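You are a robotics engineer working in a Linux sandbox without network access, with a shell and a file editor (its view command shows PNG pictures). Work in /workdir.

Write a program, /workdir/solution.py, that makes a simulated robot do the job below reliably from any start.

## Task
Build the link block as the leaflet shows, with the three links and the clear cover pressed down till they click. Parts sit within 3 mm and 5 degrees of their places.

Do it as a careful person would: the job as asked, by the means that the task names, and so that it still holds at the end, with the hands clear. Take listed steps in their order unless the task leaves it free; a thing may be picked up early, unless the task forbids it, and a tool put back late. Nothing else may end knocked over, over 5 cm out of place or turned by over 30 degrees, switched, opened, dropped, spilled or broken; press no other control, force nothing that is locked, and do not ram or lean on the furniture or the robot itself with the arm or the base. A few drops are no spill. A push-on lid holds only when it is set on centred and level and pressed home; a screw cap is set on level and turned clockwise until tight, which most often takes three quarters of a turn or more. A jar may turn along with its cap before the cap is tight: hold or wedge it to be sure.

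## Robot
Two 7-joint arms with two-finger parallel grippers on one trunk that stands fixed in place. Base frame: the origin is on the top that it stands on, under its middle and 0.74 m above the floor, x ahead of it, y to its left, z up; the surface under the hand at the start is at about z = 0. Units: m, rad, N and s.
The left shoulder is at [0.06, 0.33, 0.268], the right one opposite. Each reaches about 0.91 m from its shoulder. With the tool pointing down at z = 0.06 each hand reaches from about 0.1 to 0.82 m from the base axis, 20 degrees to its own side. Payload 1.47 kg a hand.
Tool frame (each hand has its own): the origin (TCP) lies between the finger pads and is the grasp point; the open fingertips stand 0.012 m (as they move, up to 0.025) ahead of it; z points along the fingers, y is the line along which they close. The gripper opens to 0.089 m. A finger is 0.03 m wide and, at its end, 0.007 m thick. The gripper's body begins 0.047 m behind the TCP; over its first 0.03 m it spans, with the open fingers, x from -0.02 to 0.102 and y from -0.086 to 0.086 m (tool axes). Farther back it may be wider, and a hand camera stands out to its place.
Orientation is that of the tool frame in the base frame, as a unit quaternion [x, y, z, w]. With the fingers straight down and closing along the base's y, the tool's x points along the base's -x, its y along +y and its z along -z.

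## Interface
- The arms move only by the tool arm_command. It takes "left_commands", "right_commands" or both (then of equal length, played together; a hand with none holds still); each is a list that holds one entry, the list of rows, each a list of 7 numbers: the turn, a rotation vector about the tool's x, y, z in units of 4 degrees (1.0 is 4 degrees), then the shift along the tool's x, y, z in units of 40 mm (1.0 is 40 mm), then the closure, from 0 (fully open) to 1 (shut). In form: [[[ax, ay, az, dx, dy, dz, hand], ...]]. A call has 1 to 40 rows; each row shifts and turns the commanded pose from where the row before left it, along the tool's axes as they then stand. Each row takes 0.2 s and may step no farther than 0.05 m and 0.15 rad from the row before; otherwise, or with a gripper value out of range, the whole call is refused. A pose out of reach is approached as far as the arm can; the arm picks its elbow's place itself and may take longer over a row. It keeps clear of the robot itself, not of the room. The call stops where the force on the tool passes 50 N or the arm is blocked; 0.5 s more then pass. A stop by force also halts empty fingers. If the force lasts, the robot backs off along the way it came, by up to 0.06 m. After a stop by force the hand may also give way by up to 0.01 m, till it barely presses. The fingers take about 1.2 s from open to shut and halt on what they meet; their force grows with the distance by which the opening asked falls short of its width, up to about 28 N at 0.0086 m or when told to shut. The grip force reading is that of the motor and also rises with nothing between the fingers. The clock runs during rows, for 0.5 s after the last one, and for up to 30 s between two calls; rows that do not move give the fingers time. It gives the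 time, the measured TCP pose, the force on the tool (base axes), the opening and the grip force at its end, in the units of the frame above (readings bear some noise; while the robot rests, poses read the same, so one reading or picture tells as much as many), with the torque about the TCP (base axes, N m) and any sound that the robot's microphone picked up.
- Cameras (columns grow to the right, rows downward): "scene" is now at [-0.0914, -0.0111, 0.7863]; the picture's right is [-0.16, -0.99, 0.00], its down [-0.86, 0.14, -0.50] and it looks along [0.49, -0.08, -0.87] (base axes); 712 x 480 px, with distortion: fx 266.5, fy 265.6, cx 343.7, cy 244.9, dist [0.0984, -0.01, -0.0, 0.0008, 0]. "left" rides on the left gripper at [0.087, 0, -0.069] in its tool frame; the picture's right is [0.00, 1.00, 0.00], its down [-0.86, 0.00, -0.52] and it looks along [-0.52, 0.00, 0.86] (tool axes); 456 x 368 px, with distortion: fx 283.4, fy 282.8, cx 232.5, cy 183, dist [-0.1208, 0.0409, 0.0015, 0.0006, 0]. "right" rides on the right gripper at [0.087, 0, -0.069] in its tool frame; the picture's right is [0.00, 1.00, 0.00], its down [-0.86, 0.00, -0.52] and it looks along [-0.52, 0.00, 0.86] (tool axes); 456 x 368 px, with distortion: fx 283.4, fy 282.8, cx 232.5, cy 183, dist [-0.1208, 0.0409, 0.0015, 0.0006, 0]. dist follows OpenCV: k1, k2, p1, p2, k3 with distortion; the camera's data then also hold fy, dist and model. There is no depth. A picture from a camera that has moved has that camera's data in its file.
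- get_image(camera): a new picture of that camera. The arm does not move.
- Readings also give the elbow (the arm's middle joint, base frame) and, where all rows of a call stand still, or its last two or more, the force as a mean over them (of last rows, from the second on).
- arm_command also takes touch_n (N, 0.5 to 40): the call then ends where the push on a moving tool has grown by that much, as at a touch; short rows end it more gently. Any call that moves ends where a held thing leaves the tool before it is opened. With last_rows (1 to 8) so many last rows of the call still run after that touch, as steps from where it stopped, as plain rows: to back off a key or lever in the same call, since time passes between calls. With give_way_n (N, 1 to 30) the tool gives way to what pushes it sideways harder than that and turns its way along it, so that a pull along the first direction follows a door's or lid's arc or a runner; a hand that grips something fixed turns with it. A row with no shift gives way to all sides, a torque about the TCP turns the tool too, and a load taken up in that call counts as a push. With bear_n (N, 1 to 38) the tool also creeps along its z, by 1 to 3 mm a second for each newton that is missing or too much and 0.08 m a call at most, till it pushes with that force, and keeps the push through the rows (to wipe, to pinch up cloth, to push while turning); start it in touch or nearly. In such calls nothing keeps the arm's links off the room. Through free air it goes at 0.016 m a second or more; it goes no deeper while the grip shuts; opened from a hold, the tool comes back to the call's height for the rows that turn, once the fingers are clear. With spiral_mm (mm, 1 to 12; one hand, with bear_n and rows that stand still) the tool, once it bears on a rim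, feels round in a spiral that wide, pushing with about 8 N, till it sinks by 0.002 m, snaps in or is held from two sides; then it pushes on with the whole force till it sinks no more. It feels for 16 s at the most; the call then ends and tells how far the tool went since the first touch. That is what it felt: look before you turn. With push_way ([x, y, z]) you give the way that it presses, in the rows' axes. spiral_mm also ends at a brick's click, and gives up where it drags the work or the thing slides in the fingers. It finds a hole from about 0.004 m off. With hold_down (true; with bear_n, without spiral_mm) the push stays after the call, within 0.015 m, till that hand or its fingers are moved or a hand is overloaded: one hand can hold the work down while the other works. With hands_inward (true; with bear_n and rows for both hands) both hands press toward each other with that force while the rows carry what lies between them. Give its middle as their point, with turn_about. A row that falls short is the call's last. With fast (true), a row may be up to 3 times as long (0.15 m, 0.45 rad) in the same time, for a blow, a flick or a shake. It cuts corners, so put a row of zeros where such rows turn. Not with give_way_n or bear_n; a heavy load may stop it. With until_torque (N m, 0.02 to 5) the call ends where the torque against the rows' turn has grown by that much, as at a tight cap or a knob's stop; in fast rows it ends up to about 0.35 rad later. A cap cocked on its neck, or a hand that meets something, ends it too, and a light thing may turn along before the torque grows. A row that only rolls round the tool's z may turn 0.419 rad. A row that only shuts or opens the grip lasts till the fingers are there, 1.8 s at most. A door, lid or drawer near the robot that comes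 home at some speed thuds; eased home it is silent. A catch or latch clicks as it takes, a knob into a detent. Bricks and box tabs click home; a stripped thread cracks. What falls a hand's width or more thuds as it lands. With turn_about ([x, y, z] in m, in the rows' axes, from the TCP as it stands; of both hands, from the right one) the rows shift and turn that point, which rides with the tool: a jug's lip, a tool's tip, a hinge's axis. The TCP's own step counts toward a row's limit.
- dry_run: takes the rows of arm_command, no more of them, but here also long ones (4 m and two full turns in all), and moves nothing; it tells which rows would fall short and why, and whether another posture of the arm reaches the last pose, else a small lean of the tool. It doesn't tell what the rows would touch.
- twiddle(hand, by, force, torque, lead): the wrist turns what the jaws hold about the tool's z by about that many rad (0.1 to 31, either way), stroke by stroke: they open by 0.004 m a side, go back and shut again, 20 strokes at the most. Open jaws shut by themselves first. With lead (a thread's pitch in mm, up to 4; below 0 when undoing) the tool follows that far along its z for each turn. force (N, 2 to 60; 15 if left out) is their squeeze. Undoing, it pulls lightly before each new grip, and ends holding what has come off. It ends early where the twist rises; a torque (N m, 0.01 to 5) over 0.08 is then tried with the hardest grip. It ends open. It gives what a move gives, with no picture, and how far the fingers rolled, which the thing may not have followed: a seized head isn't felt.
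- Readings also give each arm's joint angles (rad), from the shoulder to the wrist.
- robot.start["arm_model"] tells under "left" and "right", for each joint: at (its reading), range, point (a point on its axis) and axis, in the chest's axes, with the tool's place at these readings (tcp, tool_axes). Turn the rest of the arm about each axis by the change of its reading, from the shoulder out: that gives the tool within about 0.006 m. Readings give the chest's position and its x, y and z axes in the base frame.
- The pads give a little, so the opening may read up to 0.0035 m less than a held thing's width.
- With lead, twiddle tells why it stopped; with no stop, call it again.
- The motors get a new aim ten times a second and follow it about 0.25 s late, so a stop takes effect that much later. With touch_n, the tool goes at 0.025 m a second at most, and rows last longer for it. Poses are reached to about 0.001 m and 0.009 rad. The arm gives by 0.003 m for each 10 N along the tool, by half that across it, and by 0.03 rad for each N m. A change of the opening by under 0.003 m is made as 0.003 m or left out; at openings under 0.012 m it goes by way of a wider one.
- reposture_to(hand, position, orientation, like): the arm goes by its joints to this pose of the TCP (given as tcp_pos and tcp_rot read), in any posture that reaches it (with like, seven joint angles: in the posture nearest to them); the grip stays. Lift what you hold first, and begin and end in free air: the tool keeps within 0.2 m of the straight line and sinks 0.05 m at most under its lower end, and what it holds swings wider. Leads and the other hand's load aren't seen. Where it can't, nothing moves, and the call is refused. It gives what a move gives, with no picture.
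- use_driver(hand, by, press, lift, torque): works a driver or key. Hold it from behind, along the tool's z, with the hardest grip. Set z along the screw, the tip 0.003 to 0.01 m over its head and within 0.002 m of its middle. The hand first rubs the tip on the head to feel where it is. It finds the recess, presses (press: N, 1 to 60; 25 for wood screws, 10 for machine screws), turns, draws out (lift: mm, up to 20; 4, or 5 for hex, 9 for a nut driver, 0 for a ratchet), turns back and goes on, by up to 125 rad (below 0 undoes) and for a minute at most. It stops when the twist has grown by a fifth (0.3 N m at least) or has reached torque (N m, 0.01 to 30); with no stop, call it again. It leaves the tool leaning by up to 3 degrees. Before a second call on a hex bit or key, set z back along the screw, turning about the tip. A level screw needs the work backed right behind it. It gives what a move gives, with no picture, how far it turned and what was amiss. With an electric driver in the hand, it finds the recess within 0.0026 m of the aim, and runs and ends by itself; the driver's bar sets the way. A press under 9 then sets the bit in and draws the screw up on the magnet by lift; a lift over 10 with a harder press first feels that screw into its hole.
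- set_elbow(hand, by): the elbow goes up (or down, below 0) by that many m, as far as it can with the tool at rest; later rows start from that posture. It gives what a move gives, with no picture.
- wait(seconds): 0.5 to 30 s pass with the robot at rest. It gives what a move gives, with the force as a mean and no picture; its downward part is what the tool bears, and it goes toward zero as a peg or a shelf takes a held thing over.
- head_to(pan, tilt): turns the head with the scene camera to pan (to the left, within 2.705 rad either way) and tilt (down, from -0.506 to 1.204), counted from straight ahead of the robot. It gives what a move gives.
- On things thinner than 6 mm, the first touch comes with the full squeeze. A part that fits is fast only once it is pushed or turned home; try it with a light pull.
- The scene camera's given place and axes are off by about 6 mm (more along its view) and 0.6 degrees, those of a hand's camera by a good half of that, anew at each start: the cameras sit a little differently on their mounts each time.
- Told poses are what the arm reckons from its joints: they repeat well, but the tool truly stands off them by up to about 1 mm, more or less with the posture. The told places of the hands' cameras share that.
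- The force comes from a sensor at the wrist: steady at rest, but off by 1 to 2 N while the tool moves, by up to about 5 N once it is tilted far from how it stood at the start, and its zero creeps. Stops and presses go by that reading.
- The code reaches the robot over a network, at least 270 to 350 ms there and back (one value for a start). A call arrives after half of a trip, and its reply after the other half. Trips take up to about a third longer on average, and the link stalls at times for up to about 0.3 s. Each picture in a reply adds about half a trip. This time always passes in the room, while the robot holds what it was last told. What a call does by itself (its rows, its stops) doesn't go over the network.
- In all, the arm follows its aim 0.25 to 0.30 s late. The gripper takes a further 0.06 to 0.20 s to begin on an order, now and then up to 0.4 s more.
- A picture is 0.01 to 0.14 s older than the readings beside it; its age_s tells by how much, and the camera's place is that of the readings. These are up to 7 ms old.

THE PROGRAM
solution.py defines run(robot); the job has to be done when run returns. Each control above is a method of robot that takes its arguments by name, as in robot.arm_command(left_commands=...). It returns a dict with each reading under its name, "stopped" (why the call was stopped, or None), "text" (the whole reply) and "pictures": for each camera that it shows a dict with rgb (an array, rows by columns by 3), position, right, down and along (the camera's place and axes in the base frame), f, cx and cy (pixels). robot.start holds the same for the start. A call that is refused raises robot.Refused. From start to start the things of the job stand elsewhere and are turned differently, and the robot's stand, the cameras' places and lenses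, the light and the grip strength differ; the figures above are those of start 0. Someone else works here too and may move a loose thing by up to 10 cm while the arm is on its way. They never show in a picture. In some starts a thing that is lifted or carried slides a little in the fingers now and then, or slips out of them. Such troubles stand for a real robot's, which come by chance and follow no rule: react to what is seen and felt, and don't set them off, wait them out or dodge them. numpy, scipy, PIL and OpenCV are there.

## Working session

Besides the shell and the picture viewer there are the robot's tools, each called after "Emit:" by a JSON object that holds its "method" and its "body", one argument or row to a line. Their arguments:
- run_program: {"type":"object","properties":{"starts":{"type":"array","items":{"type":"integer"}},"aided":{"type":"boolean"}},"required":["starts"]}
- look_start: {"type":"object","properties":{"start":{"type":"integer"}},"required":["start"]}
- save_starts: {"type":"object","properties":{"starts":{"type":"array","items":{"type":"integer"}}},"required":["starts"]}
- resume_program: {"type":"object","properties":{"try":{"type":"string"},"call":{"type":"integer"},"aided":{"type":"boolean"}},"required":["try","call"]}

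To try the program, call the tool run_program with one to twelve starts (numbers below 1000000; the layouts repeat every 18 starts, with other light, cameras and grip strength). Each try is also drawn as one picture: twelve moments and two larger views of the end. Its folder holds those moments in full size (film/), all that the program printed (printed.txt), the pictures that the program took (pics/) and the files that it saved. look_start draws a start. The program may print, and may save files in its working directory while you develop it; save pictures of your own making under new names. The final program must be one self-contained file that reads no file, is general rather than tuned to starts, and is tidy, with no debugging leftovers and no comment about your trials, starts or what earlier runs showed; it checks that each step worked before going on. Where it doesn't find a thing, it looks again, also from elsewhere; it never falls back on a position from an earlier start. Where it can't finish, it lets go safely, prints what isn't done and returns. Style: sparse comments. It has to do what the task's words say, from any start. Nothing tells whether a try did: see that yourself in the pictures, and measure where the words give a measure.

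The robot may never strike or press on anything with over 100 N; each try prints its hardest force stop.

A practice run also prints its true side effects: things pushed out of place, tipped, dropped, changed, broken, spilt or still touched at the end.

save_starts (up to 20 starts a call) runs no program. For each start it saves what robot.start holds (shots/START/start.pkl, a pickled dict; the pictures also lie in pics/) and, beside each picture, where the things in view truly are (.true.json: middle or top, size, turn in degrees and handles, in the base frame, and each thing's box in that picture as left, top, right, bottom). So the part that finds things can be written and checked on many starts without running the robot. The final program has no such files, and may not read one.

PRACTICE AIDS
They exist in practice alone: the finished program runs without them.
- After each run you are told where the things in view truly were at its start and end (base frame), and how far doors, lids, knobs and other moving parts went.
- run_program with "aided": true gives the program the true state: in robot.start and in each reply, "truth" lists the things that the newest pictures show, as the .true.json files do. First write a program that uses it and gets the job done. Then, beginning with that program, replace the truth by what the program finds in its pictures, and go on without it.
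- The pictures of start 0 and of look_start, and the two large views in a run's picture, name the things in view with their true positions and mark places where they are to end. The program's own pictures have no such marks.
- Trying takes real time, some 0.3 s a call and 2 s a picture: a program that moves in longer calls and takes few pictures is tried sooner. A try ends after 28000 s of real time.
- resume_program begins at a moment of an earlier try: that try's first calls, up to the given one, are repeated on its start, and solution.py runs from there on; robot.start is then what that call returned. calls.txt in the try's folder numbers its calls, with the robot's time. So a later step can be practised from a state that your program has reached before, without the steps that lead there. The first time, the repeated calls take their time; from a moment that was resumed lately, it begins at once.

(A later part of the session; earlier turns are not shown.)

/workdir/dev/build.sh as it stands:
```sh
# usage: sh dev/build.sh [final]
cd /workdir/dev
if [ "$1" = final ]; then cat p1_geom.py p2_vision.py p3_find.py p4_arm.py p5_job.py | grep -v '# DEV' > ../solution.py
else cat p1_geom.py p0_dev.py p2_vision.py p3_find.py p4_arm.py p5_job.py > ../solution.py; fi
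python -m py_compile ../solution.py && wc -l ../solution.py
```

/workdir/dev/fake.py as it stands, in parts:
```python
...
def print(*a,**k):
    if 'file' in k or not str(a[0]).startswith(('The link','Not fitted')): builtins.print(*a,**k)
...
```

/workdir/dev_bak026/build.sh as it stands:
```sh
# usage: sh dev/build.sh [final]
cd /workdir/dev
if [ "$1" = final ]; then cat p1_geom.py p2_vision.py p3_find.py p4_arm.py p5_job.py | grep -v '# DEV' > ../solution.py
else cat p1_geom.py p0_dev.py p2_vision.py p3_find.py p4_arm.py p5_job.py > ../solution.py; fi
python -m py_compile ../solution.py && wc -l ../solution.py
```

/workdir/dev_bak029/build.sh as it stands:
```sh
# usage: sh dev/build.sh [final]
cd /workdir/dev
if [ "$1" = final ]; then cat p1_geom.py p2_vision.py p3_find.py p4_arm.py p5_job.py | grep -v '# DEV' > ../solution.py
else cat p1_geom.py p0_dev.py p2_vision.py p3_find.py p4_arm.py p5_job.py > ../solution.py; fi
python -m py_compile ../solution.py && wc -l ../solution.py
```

```bash
cd /workdir; sh dev/build.sh final; grep -nE "note\(|DUMP|DROP|CFG|HOOK|Logged|pickle|open\(|# DEV" solution.py; cp solution.py tmp/final_029.py; python - <<'E'
used=[0,5,12,*range(18,23),24,25,27,28,29,33,34,36,37,*range(39,44),48,55,56,58,60,61,63,64,65,67,68,74,75,82,85,86,90,93,99,101,*range(108,112),*range(114,118),119,123,124,125,202,203,208,210,211,212,*range(900,904),*range(905,909),910,912,914,1017,1019,1026,1029,1032,1042]
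import collections
print(sorted(collections.Counter(u%18 for u in used).items()))
print([(s,s%18) for s in range(2016,2034)])
E
sed -n 290,575p dev/p5_job.py
```

```text
1959 ../solution.py
[(0, 7), (1, 5), (2, 5), (3, 7), (4, 4), (5, 4), (6, 6), (7, 5), (8, 2), (9, 5), (10, 5), (11, 5), (12, 4), (13, 3), (14, 4), (15, 2), (16, 3), (17, 1)]
[(2016, 0), (2017, 1), (2018, 2), (2019, 3), (2020, 4), (2021, 5), (2022, 6), (2023, 7), (2024, 8), (2025, 9), (2026, 10), (2027, 11), (2028, 12), (2029, 13), (2030, 14), (2031, 15), (2032, 16), (2033, 17)]

    def fit_base(self, starts, views, others):
        score, pose = best_fit(assembly(self.fitted), starts, views, (4, 4, 0, 0, 0, 2), others,
                               lambda *fit: support(*fit, both_ways=True))
        note('  base', delta(self.base.pose, pose), round(score, 2))  # DEV
        if score < 0.38:
            raise Trouble("the base does not show clearly")
        return pose

    def calibrate(self, views):
        """Finds from the base how each hand's camera sits on its mount, and which side bears the label."""
        close = []
        things = [self.base] + [thing for thing in self.furniture if thing.kind is BOARD]
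        others = [thing for thing in self.things() if thing not in things]
        freedom = dict(spread=(10, 10, 0, 0, 0, 3), others=others, lens=(4, 4, 8, 0.5, 0.5, 0.5))
        for arm in self.arms[::-1]:
            arm.camera_fix = np.eye(4)
            own = [view for view in views if view.arm is arm]
            if len(own) < 2:
                raise Trouble(f"the {arm.name} hand cannot get to look at the table")
            refine(things, own, reaches=(10, 6, 3), **freedom)
            near = self.look_around(arm, self.base.middle, 0.13, heading(self.base.pose[:3, 1]))
            refine(things, own + near, reaches=(6, 3, 2, 1.5), **freedom)
            note('calibrated', arm.name, fixstr(arm.camera_fix), len(near), near and support(self.base, near))  # DEV
            if len(near) < 2 or support(self.base, near) < 0.5:
                raise Trouble("the base does not show clearly")
            close += near
        contrast = label_contrast(self.base, close + views)
        note('label', contrast)  # DEV
        if contrast < 0:
            self.base.pose = self.base.pose @ turn("z", 180)
        self.calibrated = True

    def check_base(self, *views):
        """Measures the base anew from close by; its row of like parts is also tried one step on."""
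        last = self.base.pose
        starts = around(last, 0.006) + [last @ shift(x) for x in (-0.052, 0.052)]
        loads = [load for arm in self.arms for load in arm.load()] if len(views) < 2 else []
        pose = self.fit_base(starts, views, self.pillars + self.loose + loads)
        if gap(last, pose)[0] > 0.012:
            raise Trouble("the base is not where it was")
        self.base.pose = pose

    def check_load(self, arm):
        """Lets the other hand see from the side how the part that hangs over the base has slid between the fingers."""
        (part,), toward = arm.load(), heading(self.base.middle[:2] - arm.other.foot)
        options = []
        for side, skew, lean in itertools.product((0, 180), (0, -20, 20, -40, 40), (25, 5)):
            yaw = heading(arm.pose[:3, 1]) + side + skew
            pose = pointing_down((0, 0, 0), yaw, lean)
            pose = shift(*part.middle - 0.03 * UP - apply(pose @ CAMERA_MOUNT, 0.27 * Z)) @ pose
            options.append((abs(skew) + 0.2 * abs(wrap(yaw - toward)) - lean, pose))
        options.sort(key=lambda option: option[0])
        if not self.visit(arm.other, [pose for _, pose in options]):
            return
        view, own = arm.other.look(), self.base.pose
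        self.check_base(view)
        tool = self.base.pose @ inverse(own) @ arm.pose
        self.base.pose = own
        starts = [raised(turned(tool, 0.018 * Z, turn("y", angle)) @ arm.held.pose, -slide)
                  for angle in range(-24, 25, 6) for slide in (0, 0.006)]
        score, pose = best_fit(part.kind, starts, [view], (6, 0.2, 6, 0, 10, 0), self.things(), axes=tool[:3, :3])
        note('  load', delta(tool @ arm.held.pose, pose, tool), round(score, 2), round(wrap(heading(view.pose[:3, 2]) - heading(arm.pose[:3, 1]), 180)))  # DEV
        if score > SURE[part.kind]:
            arm.held.pose = inverse(tool) @ pose

    def check_part(self, part, views):
        spread = (3, 3, 2, 2, 2, 4) if len(views) > 2 else (3, 3, 0, 0, 0, 8)
        score, pose = best_fit(part.kind, around(part.pose, 0.004), views, spread, self.things(part))
        note('  part', delta(part.pose, pose), round(score, 2))  # DEV
        if score < 0.9 * SURE[part.kind]:
            raise Trouble(f"the {part.kind.name} is not where it was")
        part.pose = pose

    def in_seat(self, part, seat):
        error = inverse(self.base.pose @ seat) @ part.pose
        return (np.linalg.norm(apply(error, part.kind.middle) - part.kind.middle) < 0.003
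                and angle_between(error[:3, 2], UP) < 6 and abs(wrap(heading(error[:3, 0]), 180)) < 10)

    def adopt(self, step):
        """Tells whether a loose part proves to sit in the step's seat; it then no longer counts as loose."""
        for part in self.loose[:]:
            if part.kind is step.kind and part.kind not in CLICKING and self.in_seat(part, step.pose):
                if not part.views:
                    self.examine(self.nearest(part), part)
                if part in self.loose and self.in_seat(part, step.pose):
                    self.loose.remove(part)
                    return True
        return False

    def check_seated(self, step, views):
        """Tells whether the step's part shows in its seat; if not, it counts as loose and gets a closer look."""
        kind, seat = step.kind, self.base.pose @ step.pose
        starts = [raised(seat, height) for height in (0, 0.005, 0.01)] + variants(kind, seat) * (len(views) > 1)
        score, pose = best_fit(kind, starts, views, (0.3, 0.3, 2, 0, 0, 4 * (kind is TERMINAL)), self.things())
        note('  seated', delta(starts[0], pose, self.base.pose), round(score, 2))  # DEV
        if score > SURE[kind] and self.in_seat(Thing(kind, pose), step.pose):
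            return True
        self.loose.append(Thing(kind, seat))
        self.examine(views[0].arm, self.loose[-1])
        return self.adopt(step)

    def inspect(self):
        """Looks at the base from close by and takes back each step whose unclamped part has left its seat."""
        arm = self.holder() or self.nearest(self.base)
        views = self.look_around(arm, self.base.middle, 0.15, heading(self.base.pose[:3, 1]))
        if len(views) < 2:
            views = self.look_around(arm.other, self.base.middle, 0.15, heading(self.base.pose[:3, 1]))
        self.disturbed = False
        if len(views) < 2:
            raise NoWay("the hands cannot get to look at the base")
        note('inspect', len(views))  # DEV
        self.check_base(*views)
        clamped = [step.pose[0, 3] for step in self.fitted if step.kind is LINK]
        for step in [step for step in self.fitted if step.pose[0, 3] not in clamped]:
            self.fitted.remove(step)
            if self.check_seated(step, views):
                self.fitted.append(step)

    def off_base(self, point):
        """How far the point lies beside the base; below 0 if it is over it."""
        return (abs(apply(inverse(self.base.pose), point)[:2]) - BASE.high[:2]).max()

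    def strays(self):
        """The loose parts that lie on the base."""
        return [part for part in self.loose if self.off_base(part.middle) < 0]

    # Choosing

    def seat_way(self, arm, grip, seat):
        """The cost of bringing a part so gripped to its seat, and the better way round to do it."""
        if not grip.from_top:
            return math.inf, None
        blocks, options = self.blocks(), []
        for angle in (0, 180):
            place = seat @ turn("z", angle)
            tool = self.base.pose @ place @ grip.pose
            path = [raised(tool, self.hover(place)), tool]
            twist = 0.002 * gap(arm.pose, tool)[1]
            options.append((twist + tightness(arm, path, grip.width + 0.003, blocks), (path, place)))
        cost, choice = cheapest(options, lambda path, place: arm.effort(path, blocks, grip.width))
        return cost, choice and choice[1]

    def hover(self, seat):
        """How far over its seat a part hangs clear of all that is fitted."""
        tops = [step.pose[2, 3] + step.kind.high[2] for step in self.fitted]
        return max([0.05, *tops]) + SAG + 0.015 - seat[2, 3]

    def onward_cost(self, arm, grip, kind, seat):
        """What it takes to get a part so gripped toward the seat; with no seat, to set it down."""
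        if seat is not None and grip.from_top:
            return min(4.0, self.seat_way(arm, grip, seat)[0])
        if seat is not None and partners(kind, grip):
            return 0.0
        return 1.0 + self.resting_way(arm, Thing(kind, inverse(grip.pose)), grip)[0]

    def choose(self, parts, seat, grips_for=GRIPS.get):
        """The cost and the (arm, part, grip) that serve best for the seat."""
        options = []
        for part in parts:
            blocks = self.blocks(part)
            for arm, grip in itertools.product(self.arms, grips_for(part.kind)):
                tool = part.pose @ grip.pose
                cost = (grip.cost + tightness(arm, [backed(tool, STANDOFF), tool], grip.opening, blocks)
                        + 2 * self.tries[arm, grip] + 8 * max(0.0, -arm.side * tool[1, 3] - 0.03)
                        + 0.5 * np.linalg.norm(tool[:2, 3] - arm.foot))
                options.append((cost, (arm, part, grip)))
        onward_cost = functools.cache(lambda arm, grip, kind: self.onward_cost(arm, grip, kind, seat))

        def extra(arm, part, grip):
            tool = part.pose @ grip.pose
            cost = arm.effort([backed(tool, STANDOFF), tool, raised(tool, 0.045)], self.blocks(part), grip.opening)
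            return cost if cost == math.inf else cost + onward_cost(arm, grip, part.kind)

        return cheapest(options, extra)

    def drag_way(self, part, seat):
        """The arm and the tool's path that draw the part, with the fingertips on it, to where it can be taken."""
        blocks, start = self.blocks(part), part.pose
        core = apply(start, (0, 0, 0.027) if part.kind is LINK else part.kind.middle)
        outer = max(apply(start, part.kind.corners), key=lambda point: math.dist(point[:2], self.nearest(part).foot))
        faces, tools = part.block[part.block[:, 2] > 0.05], []
        for arm, share, yaw, lean in itertools.product(self.arms, (0, 0.7), range(0, 360, 45), (0, -20, 20, -35, 35)):
            spot = core + share * (outer - core)
            top = spot + UP * (-(faces[:, :3] @ spot + faces[:, 3]) / faces[:, 2]).min()
            tool = pointing_down(top, yaw, lean) @ shift(-0.015 * np.sign(lean), 0, -fingertip(0))
            tools.append((abs(lean) / 25 + 5 * share + 2 * self.tries[arm, yaw], arm, yaw, tool))
        options = []
        for distance, bearing in itertools.product((0.04, 0.07, 0.11), range(0, 360, 30)):
            way = distance * turn("z", bearing)[:3, 0]
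            course = [raised(shift(*way * t) @ start, 0.004) for t in np.linspace(0, 1, 12)]
            rooms = clearance(carried(course, part.kind.filling), blocks, -1.0)
            if rooms.min() > max(-0.008, min(0.0, rooms[0]) - MM) and on_table(core + way):
                part.pose = shift(*way) @ start
                fallen = toppled(part.kind, part.pose)
                if part.kind is not COVER and clearance(carried([fallen], part.kind.filling), blocks, -1.0)[0] > 0:
                    part.pose = fallen
                cost = self.choose([part], seat)[0] + 15 * distance + 0.5 * self.tries[bearing]
                part.pose = start
                options += [(cost + extra, (arm, [raised(tool, 0.045), tool, shift(*way) @ tool], yaw, bearing))
                            for extra, arm, yaw, tool in tools]
        return cheapest(options, lambda arm, path, *_: path_cost(arm, path, 0.0, blocks))[1]

    def neighbours(self, parts):
        """The other loose parts that may be in the fingers' way to these, the nearest first."""
        def room(other):
            return min((clearance(carried([part.pose], part.kind.filling), np.array([other.block]), -1.0)[0]
                        for part in parts), default=math.inf)
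        return sorted((other for other in self.loose if other not in parts and room(other) < 0.05), key=room)

    # Handling

    def take(self, arm, part, grip):
        """Picks the part up, or first looks at it closely if it is in doubt."""
        if part.doubtful and arm not in part.views:
            return self.examine(arm, part)
        note('take', part.kind.name, arm.name, grip.tag, (part.middle * 1000).round())  # DEV
        self.park(arm.other)
        self.tries[arm, grip] += 1
        tool = part.pose @ grip.pose
        arm.set_width(grip.opening)
        arm.travel(backed(tool, STANDOFF), self.blocks(), [tool, raised(tool, 0.045)])
        part.doubtful = True
        self.check_part(part, part.views.get(arm, []) + [arm.look()])
        self.disturbed |= bool(self.fitted) and self.off_base(part.middle) < 0.01
        self.close_on(arm, part, grip)
        self.loose.remove(part)
        arm.move(raised(arm.aim, 0.045))
        self.withdraw(arm)
        arm.check_hold()
        self.tries[arm, grip] -= 1

    def drag(self, arm, path, yaw, bearing):
        above, tool, end = path
        self.tries.update([(arm, yaw), bearing])
        note('drag', arm.name, tool[:3, 3] * 1000, end[:3, 3] * 1000, tool[:3, 2].round(2).tolist())  # DEV
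        self.park(arm.other)
        arm.set_width(0.0)
        arm.travel(above, self.blocks(), [tool, end])
        self.stale = True
        if arm.feel(4, raised(tool, -0.008)):
            arm.press(4, 0, line(arm.aim, end @ inverse(tool) @ arm.aim, 0.004))
        arm.move(raised(arm.pose, 0.04))

    def close_on(self, arm, part, grip):
        tool = part.pose @ grip.pose
        arm.move(backed(tool, 0.035))
        if arm.feel(7, tool):
            arm.move(backed(arm.aim, 0.04))
            raise Trouble(f"a finger met something beside the {part.kind.name}")
        arm.set_width(0.0)
        note('  grip', 'w %.1f' % (arm.width * 1000), delta(tool, arm.pose, tool), arm.force)  # DEV
        if not -0.0018 < arm.width - grip.width < 0.0022:
            arm.set_width(grip.opening)
            arm.move(backed(arm.aim, 0.04))
            raise Trouble(f"the fingers did not close right on the {part.kind.name}")
        arm.held, arm.grip, arm.misses = Thing(part.kind, pinched(grip, part.pose, arm.pose, part.kind)), grip, 0

    def let_go(self, arm, room):
        arm.held = None
        arm.set_width(min(arm.grip.width + room, FULL_WIDTH))

    def hand_over(self, giver, seat):
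        """Passes the part to the other hand, which takes it from its top; tells whether there was a way."""
        taker, kind = giver.other, giver.held.kind
        giver.misses += 1
        blocks, options = self.blocks(), []
        for grip in partners(kind, giver.grip):
            cost = grip.cost + self.seat_way(taker, grip, seat)[0]
            for x, y, z in itertools.product((0.36, 0.3), (-0.15, 0, 0.15), (0.14, 0.2, 0.3)):
                place = 8 * (0.36 - x) + 2 * abs(y) + 6 * z + 2 * ramp(self.off_base((x, y, z)), 0.08, 0)
                options += [(cost + place + extra, (grip, meeting))
                            for extra, meeting in meetings(giver, giver.held.pose @ grip.pose, (x, y, z))]

        def effort(grip, meeting):
            tool = meeting @ giver.held.pose @ grip.pose
            hands = (giver, meeting, giver.width), (taker, tool, grip.opening)
            if min(clearance(carried([pose], hand_spheres(width)), blocks)[0] for _, pose, width in hands) < 0.03:
                return math.inf
            return sum(arm.effort([pose, backed(pose, STANDOFF)], blocks, width, False) for arm, pose, width in hands)

        for _ in range(6):
            cost, choice = cheapest(options, effort)
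            if not choice:
                break
            options = [option for option in options if option[1] is not choice]
```

```bash
cd /workdir; cat dev/p4_arm.py
```

```text
# ---------------------------------------------------------------- arms

FULL_WIDTH = 0.0888
FOOT_RADIUS = 0.077
SAG = 0.008  # how far a load may slide down between the fingers
WORKING_RANGE = np.array([(-2.2, 2.2), (-2, 2), (-1.8, 1.8), (0, 3.2), (-2.3, 2.3), (-0.9, 3), (-3.1, 3.1)])
CAMERA_MOUNT = shift(0.087, 0, -0.069) @ turn("y", -31.2) @ turn("z", 90)


def fingertip(width):
    return math.sqrt(0.055 ** 2 - (width / 2 - 0.0092) ** 2) - 0.0295


def hand_spheres(width):
    """Spheres (x, y, z, radius) that fill the gripper; the fingers come first."""
    half, tip = width / 2 / MM, fingertip(width) / MM
    one_side = [(x, half + 3.5, tip - z, 3.7) for x in (-11.7, -4, 4, 11.7) for z in (3.3, 11, 19, 28, 37)]
    one_side += [(x, half + 9, tip - z, 4) for x in (-4.5, 4.5) for z in (11, 20, 30)]
    one_side += [(x, half + 11, tip - 46, 9) for x in (-6, 6)]
    one_side += [(0, half + 24, tip - 58, 10), (0, 46 + 0.6 * half, tip - 70 - 0.15 * half, 13)]
    one_side += [(0, 35, -67, 23), (0, 26, -100, 31)]
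    middle = [(0, 0, -68, 23), (0, 0, -100, 33), (0, 0, -140, 44), (-42, 0, -96, 20), (-42, 0, -116, 20),
              (87, 0, -76, 22), (58, 0, -100, 13)]
    return np.array([(x, side * y, z, r) for x, y, z, r in one_side for side in (-1, 1)] + middle) * MM


def clearance(spheres, blocks, floor=0.0):
    """Least room between spheres (..., n, 4) and convex blocks (k, 6, 4) or the floor."""
    room = spheres[..., 2] - floor
    if len(blocks):
        outside = spheres[..., :3] @ blocks[..., :3].reshape(-1, 3).T + blocks[..., 3].ravel()
        room = np.minimum(room, outside.reshape(*room.shape, -1, 6).max(-1).min(-1))
    return (room - spheres[..., 3]).min(-1)


def carried(poses, spheres):
    poses = np.asarray(poses)
    centres = spheres[:, :3] @ poses[:, :3, :3].transpose(0, 2, 1) + poses[:, None, :3, 3]
    return np.concatenate([centres, np.broadcast_to(spheres[:, 3:], (*centres.shape[:2], 1))], -1)


def sphere_gap(first, second):
    distance = np.linalg.norm(first[..., None, :3] - second[:, :3], axis=-1)
    return (distance - first[..., None, 3] - second[:, 3]).min((-1, -2))


def line(start, end, step=0.045, degrees=8.0, long_way=False):
    """Poses from start to end; the tool rolls about its own axis while that axis swings."""
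    relative = inverse(start) @ end
    axis = np.cross(UP, relative[:3, 2])
    swing = unit(axis) * math.atan2(np.linalg.norm(axis), relative[2, 2])
    roll = heading((spin(-swing) @ relative)[:3, 0])
    if long_way:
        roll -= math.copysign(360, roll)
    way = end[:3, 3] - start[:3, 3]
    sweep = math.hypot(roll, math.degrees(np.linalg.norm(swing)))
    count = max(1, math.ceil(np.linalg.norm(way) / step), math.ceil(sweep / degrees))
    return [shift(*way * t) @ start @ spin(swing * t) @ turn("z", roll * t) for t in np.arange(1, count + 1) / count]


def polyline(poses, **options):
    return [pose for a, b in zip(poses, poses[1:]) for pose in line(a, b, **options)]


def between(first, second):
    return np.linspace(first, second, max(6, int(abs(second - first).max() / 0.06)))


class Arm:
    """One arm: its kinematics, its readings and its plain moves."""

    def __init__(self, robot, name):
        self.robot, self.name = robot, name
        start = robot.start
        model = start["arm_model"][name]
        chest = shift(*start["chest position"])
        chest[:3, :3] = np.array(start["chest axes"]).T
        self.zero = np.array(model["at"])
        self.limits = np.clip(model["range"], WORKING_RANGE[:, :1], WORKING_RANGE[:, 1:])
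        self.points = apply(chest, model["point"])
        self.axes = unit(np.array(model["axis"]) @ chest[:3, :3].T)
        self.twists = np.zeros((7, 4, 4))
        self.twists[:, :3, :3] = np.cross(np.eye(3), self.axes[:, None])
        self.twists[:, :3, 3] = np.cross(self.points, self.axes)
        self.rest = shift(*model["tcp"])
        self.rest[:3, :3] = Rotation.from_matrix(np.array(model["tool_axes"]).T).as_matrix()
        self.rest = chest @ self.rest
        self.foot = self.points[0, :2]
        self.side = math.copysign(1, self.foot[1])
        self.camera_fix = np.eye(4)
        self.other = None
        self.held = self.grip = None
        self.misses = 0
        self.refused = []
        self.closure = 0.0
        self.heard = ""
        self.read(start)
        self.aim = self.pose
        self.parking = 0.3, 0.57 * self.side, 0.32
        self.parked = self.postures(pointing_down(self.parking))[0]

    def read(self, reply):
        name = self.name
        self.pose = shift(*reply[name + "_tcp_pos"])
        self.pose[:3, :3] = Rotation.from_quat(reply[name + "_tcp_rot"]).as_matrix()
        self.joints = np.array(reply[name + "_joint angles"])
        self.width = reply[name + "_gripper_width"]
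        self.force = np.array(reply[name + "_ft_force"])
        self.torque = np.array(reply[name + "_ft_torque"])

    def chain(self, joints):
        """Tool poses, joint points and joint axes for many postures."""
        angles = (np.atleast_2d(joints) - self.zero)[..., None, None]
        links = np.eye(4) + np.sin(angles) * self.twists + (1 - np.cos(angles)) * (self.twists @ self.twists)
        for i in range(1, 7):
            links[:, i] = links[:, i - 1] @ links[:, i]
        points = (links[..., :3, :3] @ self.points[..., None])[..., 0] + links[..., :3, 3]
        axes = (links[..., :3, :3] @ self.axes[..., None])[..., 0]
        return links[:, 6] @ self.rest, points, axes

    def solve(self, goal, joints, rounds):
        """Moves postures to the goal by least joint motion, as the arm itself does."""
        joints = np.array(joints, float, ndmin=2)
        for left in range(rounds, -1, -1):
            tools, points, axes = self.chain(joints)
            error = np.hstack([goal[:3, 3] - tools[:, :3, 3], rotvec(goal @ tools.transpose(0, 2, 1))])
            reached = abs(error).max(1) < 5e-4
            if reached.all() or not left:
                return joints, reached
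            jacobian = np.concatenate([np.cross(axes, tools[:, None, :3, 3] - points), axes], 2)
            square = jacobian.transpose(0, 2, 1) @ jacobian + 2e-5 * np.eye(6)
            step = (jacobian @ np.linalg.solve(square, error[..., None]))[..., 0]
            joints += step * np.minimum(1, 0.5 / np.maximum(abs(step).max(1, keepdims=True), 1e-9))

    def trace(self, joints, poses):
        """Postures along a path of rows, or None if the arm cannot follow it freely."""
        out, least = [joints], min(0.04, self.slack(joints) - 0.01)
        for pose in poses:
            joints, reached = self.solve(pose, joints, 4)
            if not reached[0] or self.slack(joints[0]) < least or abs(joints[0] - out[-1]).max() > 0.5:
                return None
            out.append(joints[0])
        return np.array(out)

    def slack(self, joints):
        """How far postures are within the working range; the wrist bends backward only while it is hardly rolled."""
        wrist = np.maximum(joints[..., 5] - 0.1, 1.0 - abs(joints[..., 4]))
        return np.minimum(wrist, np.minimum(joints - self.limits[:, 0], self.limits[:, 1] - joints).min(-1))

    def strain(self, joints):
        """How poor postures are: a low elbow, a joint near its end, a straight elbow or wrist."""
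        joints = np.atleast_2d(joints)
        elbow = self.chain(joints)[1][:, 3, 2]
        return (8 * np.maximum(0, 0.48 - elbow) + 5 * np.maximum(0, 0.25 - self.slack(joints))
                + 3 * np.maximum(0, 0.9 - joints[:, 3]) + 1.5 * np.maximum(0, 0.45 - joints[:, 5]))

    def postures(self, goal):
        """Postures that reach the goal, the best first."""
        bearing = math.radians(heading(goal[:2, 3] - self.foot)) * self.axes[0, 2]
        seeds = [(bearing - 0.8 * twist, -0.4, twist, 2.3, roll, bend, 0)
                 for twist in (-0.9, -0.4, 0, 0.4, 0.9) for roll, bend in ((0, 1), (1.4, 1), (-1.4, 1), (0, -0.4))]
        joints, reached = self.solve(goal, seeds, 18)
        joints[:, 0::2] = wrap(joints[:, 0::2], 2 * math.pi)
        joints = joints[reached & (self.slack(joints) > 0.06)]
        cost = self.strain(joints) + 0.3 * abs(joints[:, 2]) + 0.1 * abs(joints[:, 0])
        return joints[np.argsort(cost)]

    def body(self, joints, width):
        """Spheres of the arm's links and of its hand."""
        tools, points, _ = self.chain(joints)
        shoulder, elbow, wrist, flange = (points[:, i] for i in (1, 3, 4, 6))
        centres = [shoulder, 0.5 * (shoulder + elbow), elbow, 0.7 * elbow + 0.3 * wrist, 0.35 * elbow + 0.65 * wrist,
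                   wrist, flange - 0.09 * tools[:, :3, 2], flange - 0.035 * tools[:, :3, 2]]
        radii = np.tile([[0.105], [0.14], [0.105], [0.085], [0.075], [0.07], [0.055], [0.05]], (len(tools), 1, 1))
        return np.concatenate([np.stack(centres, 1), radii], -1), carried(tools, hand_spheres(width))

    def trunk_room(self, spheres):
        """Room between spheres and both arms' feet and the camera mast."""
        rooms = []
        for centre, radius, top in ((self.foot, FOOT_RADIUS, 0.3), (self.other.foot, FOOT_RADIUS, 0.3),
                                    ((-0.03, 0.0), 0.075, 0.8)):
            beside = np.linalg.norm(spheres[..., :2] - centre, axis=-1)
            rooms.append(np.hypot(beside, np.maximum(0, spheres[..., 2] - top)) - radius - spheres[..., 3])
        return np.min(rooms, 0).min(-1)

    def fits(self, joints, blocks, margin, width=None, other=None):
        """Whether all postures keep the arm and its load clear; other is the second arm's posture."""
        links, hand = self.body(joints, self.width if width is None else width)
        if self.trunk_room(hand).min() < 0 or self.trunk_room(links[:, 5:]).min() < -0.02:
            return False
        if clearance(links, blocks).min() < 0.01 or clearance(hand, blocks).min() < margin:
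            return False
        if other is not None:
            their_links, their_hand = (part[0] for part in self.other.body(other, self.other.width))
            if min(sphere_gap(links, their_links).min() - 0.006, sphere_gap(links, their_hand).min(),
                   sphere_gap(hand, their_links).min(), sphere_gap(hand, their_hand).min()) < 0.008:
                return False
        return True

    def send(self, poses, **options):
        """Plays rows through the poses and returns the last reply."""
        for first in range(0, len(poses), 40):
            rows = []
            for pose in poses[first:first + 40]:
                step = inverse(self.aim) @ pose
                rows.append([*map(float, np.degrees(rotvec(step)) / 4), *map(float, step[:3, 3] / 0.04),
                             self.closure])
                self.aim = pose
            try:
                reply = self.robot.arm_command(**{self.name + "_commands": [rows]}, **options)
            except self.robot.Refused as refusal:
                raise Trouble(f"the {self.name} arm refused a move: {refusal}") from None
            self.take_in(reply, bool(options))
            if reply["stopped"]:
                break
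        return reply

    def take_in(self, reply, pressed=False):
        self.read(reply)
        self.other.read(reply)
        self.heard += str(reply.get("heard") or "")
        distance, angle = gap(self.aim, self.pose)
        if pressed or reply["stopped"] or distance > 2 * MM or angle > 1.2:
            self.aim = self.pose

    def follow(self, poses):
        reply = self.send(poses)
        if not reply["stopped"] and 2 * MM < gap(poses[-1], self.pose)[0] < 0.03:
            reply = self.send(line(self.aim, poses[-1]))
        if reply["stopped"] or gap(poses[-1], self.pose)[0] > 0.012:
            raise Trouble(f"the {self.name} hand did not get where it should: {reply['stopped']}")

    def move(self, *poses, step=0.045):
        self.follow(polyline([self.aim, *poses], step=step))

    def repose(self, joints, goal=None):
        goal = self.chain(joints)[0][0] if goal is None else goal
        try:
            reply = self.robot.reposture_to(
                hand=self.name, position=goal[:3, 3].tolist(), like=joints.tolist(),
                orientation=Rotation.from_matrix(goal[:3, :3]).as_quat().tolist())
        except self.robot.Refused:
            note('REFUSED', self.joints.round(2).tolist(), joints.round(2).tolist())  # DEV
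            self.refused += [joints, self.joints] if len(self.refused) > 1 else [joints]
            return False
        self.aim = goal
        self.take_in(reply)
        if reply["stopped"]:
            raise Trouble(f"the {self.name} arm was stopped: {reply['stopped']}")
        return True

    def set_width(self, width):
        self.closure = float(np.clip(1 - width / FULL_WIDTH, 0, 1))
        return self.send([self.aim])

    def feel(self, newtons, *poses):
        """Goes slowly through the poses from where the tool really is; tells whether it met something."""
        self.aim = self.pose
        return bool(self.send(polyline([self.aim, *poses], step=0.005), touch_n=newtons)["stopped"])

    def press(self, newtons, rows=6, way=(), **options):
        """Bears straight down, along the way if one is given and then for some rows on the spot."""
        poses = [*way, *[way[-1] if way else self.aim] * rows]
        return self.send(poses, bear_n=newtons, push_way=(-self.aim[2, :3]).tolist(), **options)

    def load(self):
        """What the hand holds, placed in the room: a list of one thing or none."""
        return [Thing(self.held.kind, self.pose @ self.held.pose)] if self.held else []

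    def check_hold(self):
        if self.held and self.width < 0.5 * self.grip.width:
            name, self.held = self.held.kind.name, None
            raise Trouble(f"the {name} has left the fingers")

    def look(self):
        return View(self.robot.get_image(camera=self.name)["pictures"][self.name], self)

    # Travel

    def passable(self, joints, blocks):
        if not self.fits(joints, blocks, 0.008, other=self.other.joints):
            return False
        if not self.held:
            return True
        load = carried(self.chain(joints)[0] @ self.held.pose, self.held.kind.filling)
        return (min(clearance(load, blocks).min(), clearance(load - (0, 0, SAG, 0), blocks).min()) > 0.008
                and self.trunk_room(load).min() > -0.006)

    def goes_on(self, joints, goal, onward, strain=9.0):
        trace = self.trace(joints, polyline([goal, *onward]))
        return (trace is not None and self.strain(trace).max() < strain
                and self.fits(trace, np.zeros((0, 6, 4)), -1.0))

    def effort(self, poses, blocks, width, alone=True):
        """The strain of following the poses in a good posture; infinite if there is none."""
        for joints in self.postures(poses[0])[:5]:
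            trace = self.trace(joints, polyline(poses))
            if trace is not None and self.fits(trace, blocks, -1.0, width, self.other.parked if alone else None):
                return self.strain(trace).max()
        return math.inf

    def row_way(self, goal, onward, blocks):
        """A path of rows to the goal that is clear and ends in a good posture."""
        low = max(self.aim[2, 3], goal[2, 3])
        for height in (None, low, low + 0.04, low + 0.1):
            ends = [pose if height is None else raised(pose, height - pose[2, 3]) for pose in (self.aim, goal)]
            for long_way in (False, True):
                poses = line(*ends, long_way=long_way)
                if ends[0][2, 3] > self.aim[2, 3] + MM:
                    poses = line(self.aim, ends[0]) + poses
                if ends[1][2, 3] > goal[2, 3] + MM:
                    poses += line(ends[1], goal)
                trace = self.trace(self.joints, poses) if len(poses) < 40 else None
                if trace is None:
                    continue
                limit = max(0.5, self.strain(self.joints)[0] + 0.1) if len(poses) < 8 else 0.5
                if (self.strain(trace[-1])[0] < limit and self.passable(trace[1:], blocks)
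                        and self.goes_on(trace[-1], goal, onward, limit + 0.5)):
                    return poses
        return None

    def swing_ok(self, first, second, blocks):
        """Whether the straight way in joint space is clear and stays near the tool's straight line."""
        if any(min(abs(first - joints).max(), abs(second - joints).max()) < 0.03 for joints in self.refused):
            return False
        joints = between(first, second)
        places = self.chain(joints)[0][:, :3, 3]
        straight = np.linspace(places[0], places[-1], len(places))
        return (joints[:, 5].min() > 0.35 and np.linalg.norm(places - straight, axis=1).max() < 0.17
                and places[:, 2].min() > min(places[0, 2], places[-1, 2]) - 0.04
                and self.passable(joints[1:], blocks))

    def lifted(self, joints, blocks):
        """Clear steps up and toward the middle of the arm's range, each with the posture that it leads to."""
        pose = self.chain(joints)[0][0]
        outward = backed(pose, 0.15)[:2, 3] - self.foot
        pull = unit(outward) * (np.clip(np.linalg.norm(outward), 0.28, 0.38) - np.linalg.norm(outward))
        high = max(0.12, 0.34 - pose[2, 3])
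        level = spin(unit(np.cross(UP, pose[:3, 2])) * math.acos(min(1, -pose[2, 2])))
        upright = shift(*pose[:3, 3]) @ level @ shift(*-pose[:3, 3])
        options = [([], joints)]
        for steps in ([shift(z=0.06)], [shift(*pull, 0.03)], [shift(z=0.06), shift(*pull, 0.09)],
                      [shift(z=0.11), shift(*pull, high)], [shift(z=0.06), shift(*pull, 0.12) @ upright]):
            trace = self.trace(joints, polyline([pose] + [step @ pose for step in steps]))
            if trace is not None and self.passable(trace[1:], blocks):
                options.append((steps, trace[-1]))
        return options

    def swing(self, goal, target, blocks):
        """Goes to the target posture: rows out, joint moves across, rows in. False if there is no way."""
        def routes(first, last):
            mean = (first + last) / 2
            high = np.array([mean[0] + 0.8 * mean[2], -0.42, 0, 2.05, 0, 1.45, mean[6]])
            return [first, last], [first, mean, last], [first, high, last]

        ends = self.lifted(target, blocks)
        for _ in range(5):
            starts = self.lifted(self.joints, blocks)
            pairs = sorted(itertools.product(range(len(starts)), range(len(ends))), key=sum)
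            ways = ((starts[i][0], stops, ends[j][0]) for i, j in pairs for stops in routes(starts[i][1], ends[j][1]))
            for out, stops, into in ways:
                if all(self.swing_ok(a, b, blocks) for a, b in zip(stops, stops[1:])):
                    break
            else:
                return False
            if out:
                self.move(*[step @ self.aim for step in out])
            poses = [step @ goal for step in into[::-1]] + [goal]
            if all(self.repose(joints) for joints in stops[1:-1]) and self.repose(stops[-1], poses[0]):
                if into:
                    self.move(*poses[1:])
                return True
        return False

    def travel(self, goal, blocks, onward=()):
        """Goes through free air to the goal, in a posture from which the onward poses can be followed."""
        self.refused = []
        poses = self.row_way(goal, onward, blocks)
        if poses:
            return self.follow(poses)
        postures = self.postures(goal)
        cost = 0.4 * np.arange(len(postures)) ** 0.5 + 0.3 * abs(postures - self.joints).max(1, initial=0)
        for target in postures[np.argsort(cost + self.strain(postures))][:12]:
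            if (self.goes_on(target, goal, onward) and self.passable(target, blocks)
                    and self.swing(goal, target, blocks)):
                return
        raise NoWay(f"the {self.name} hand finds no clear way")
```

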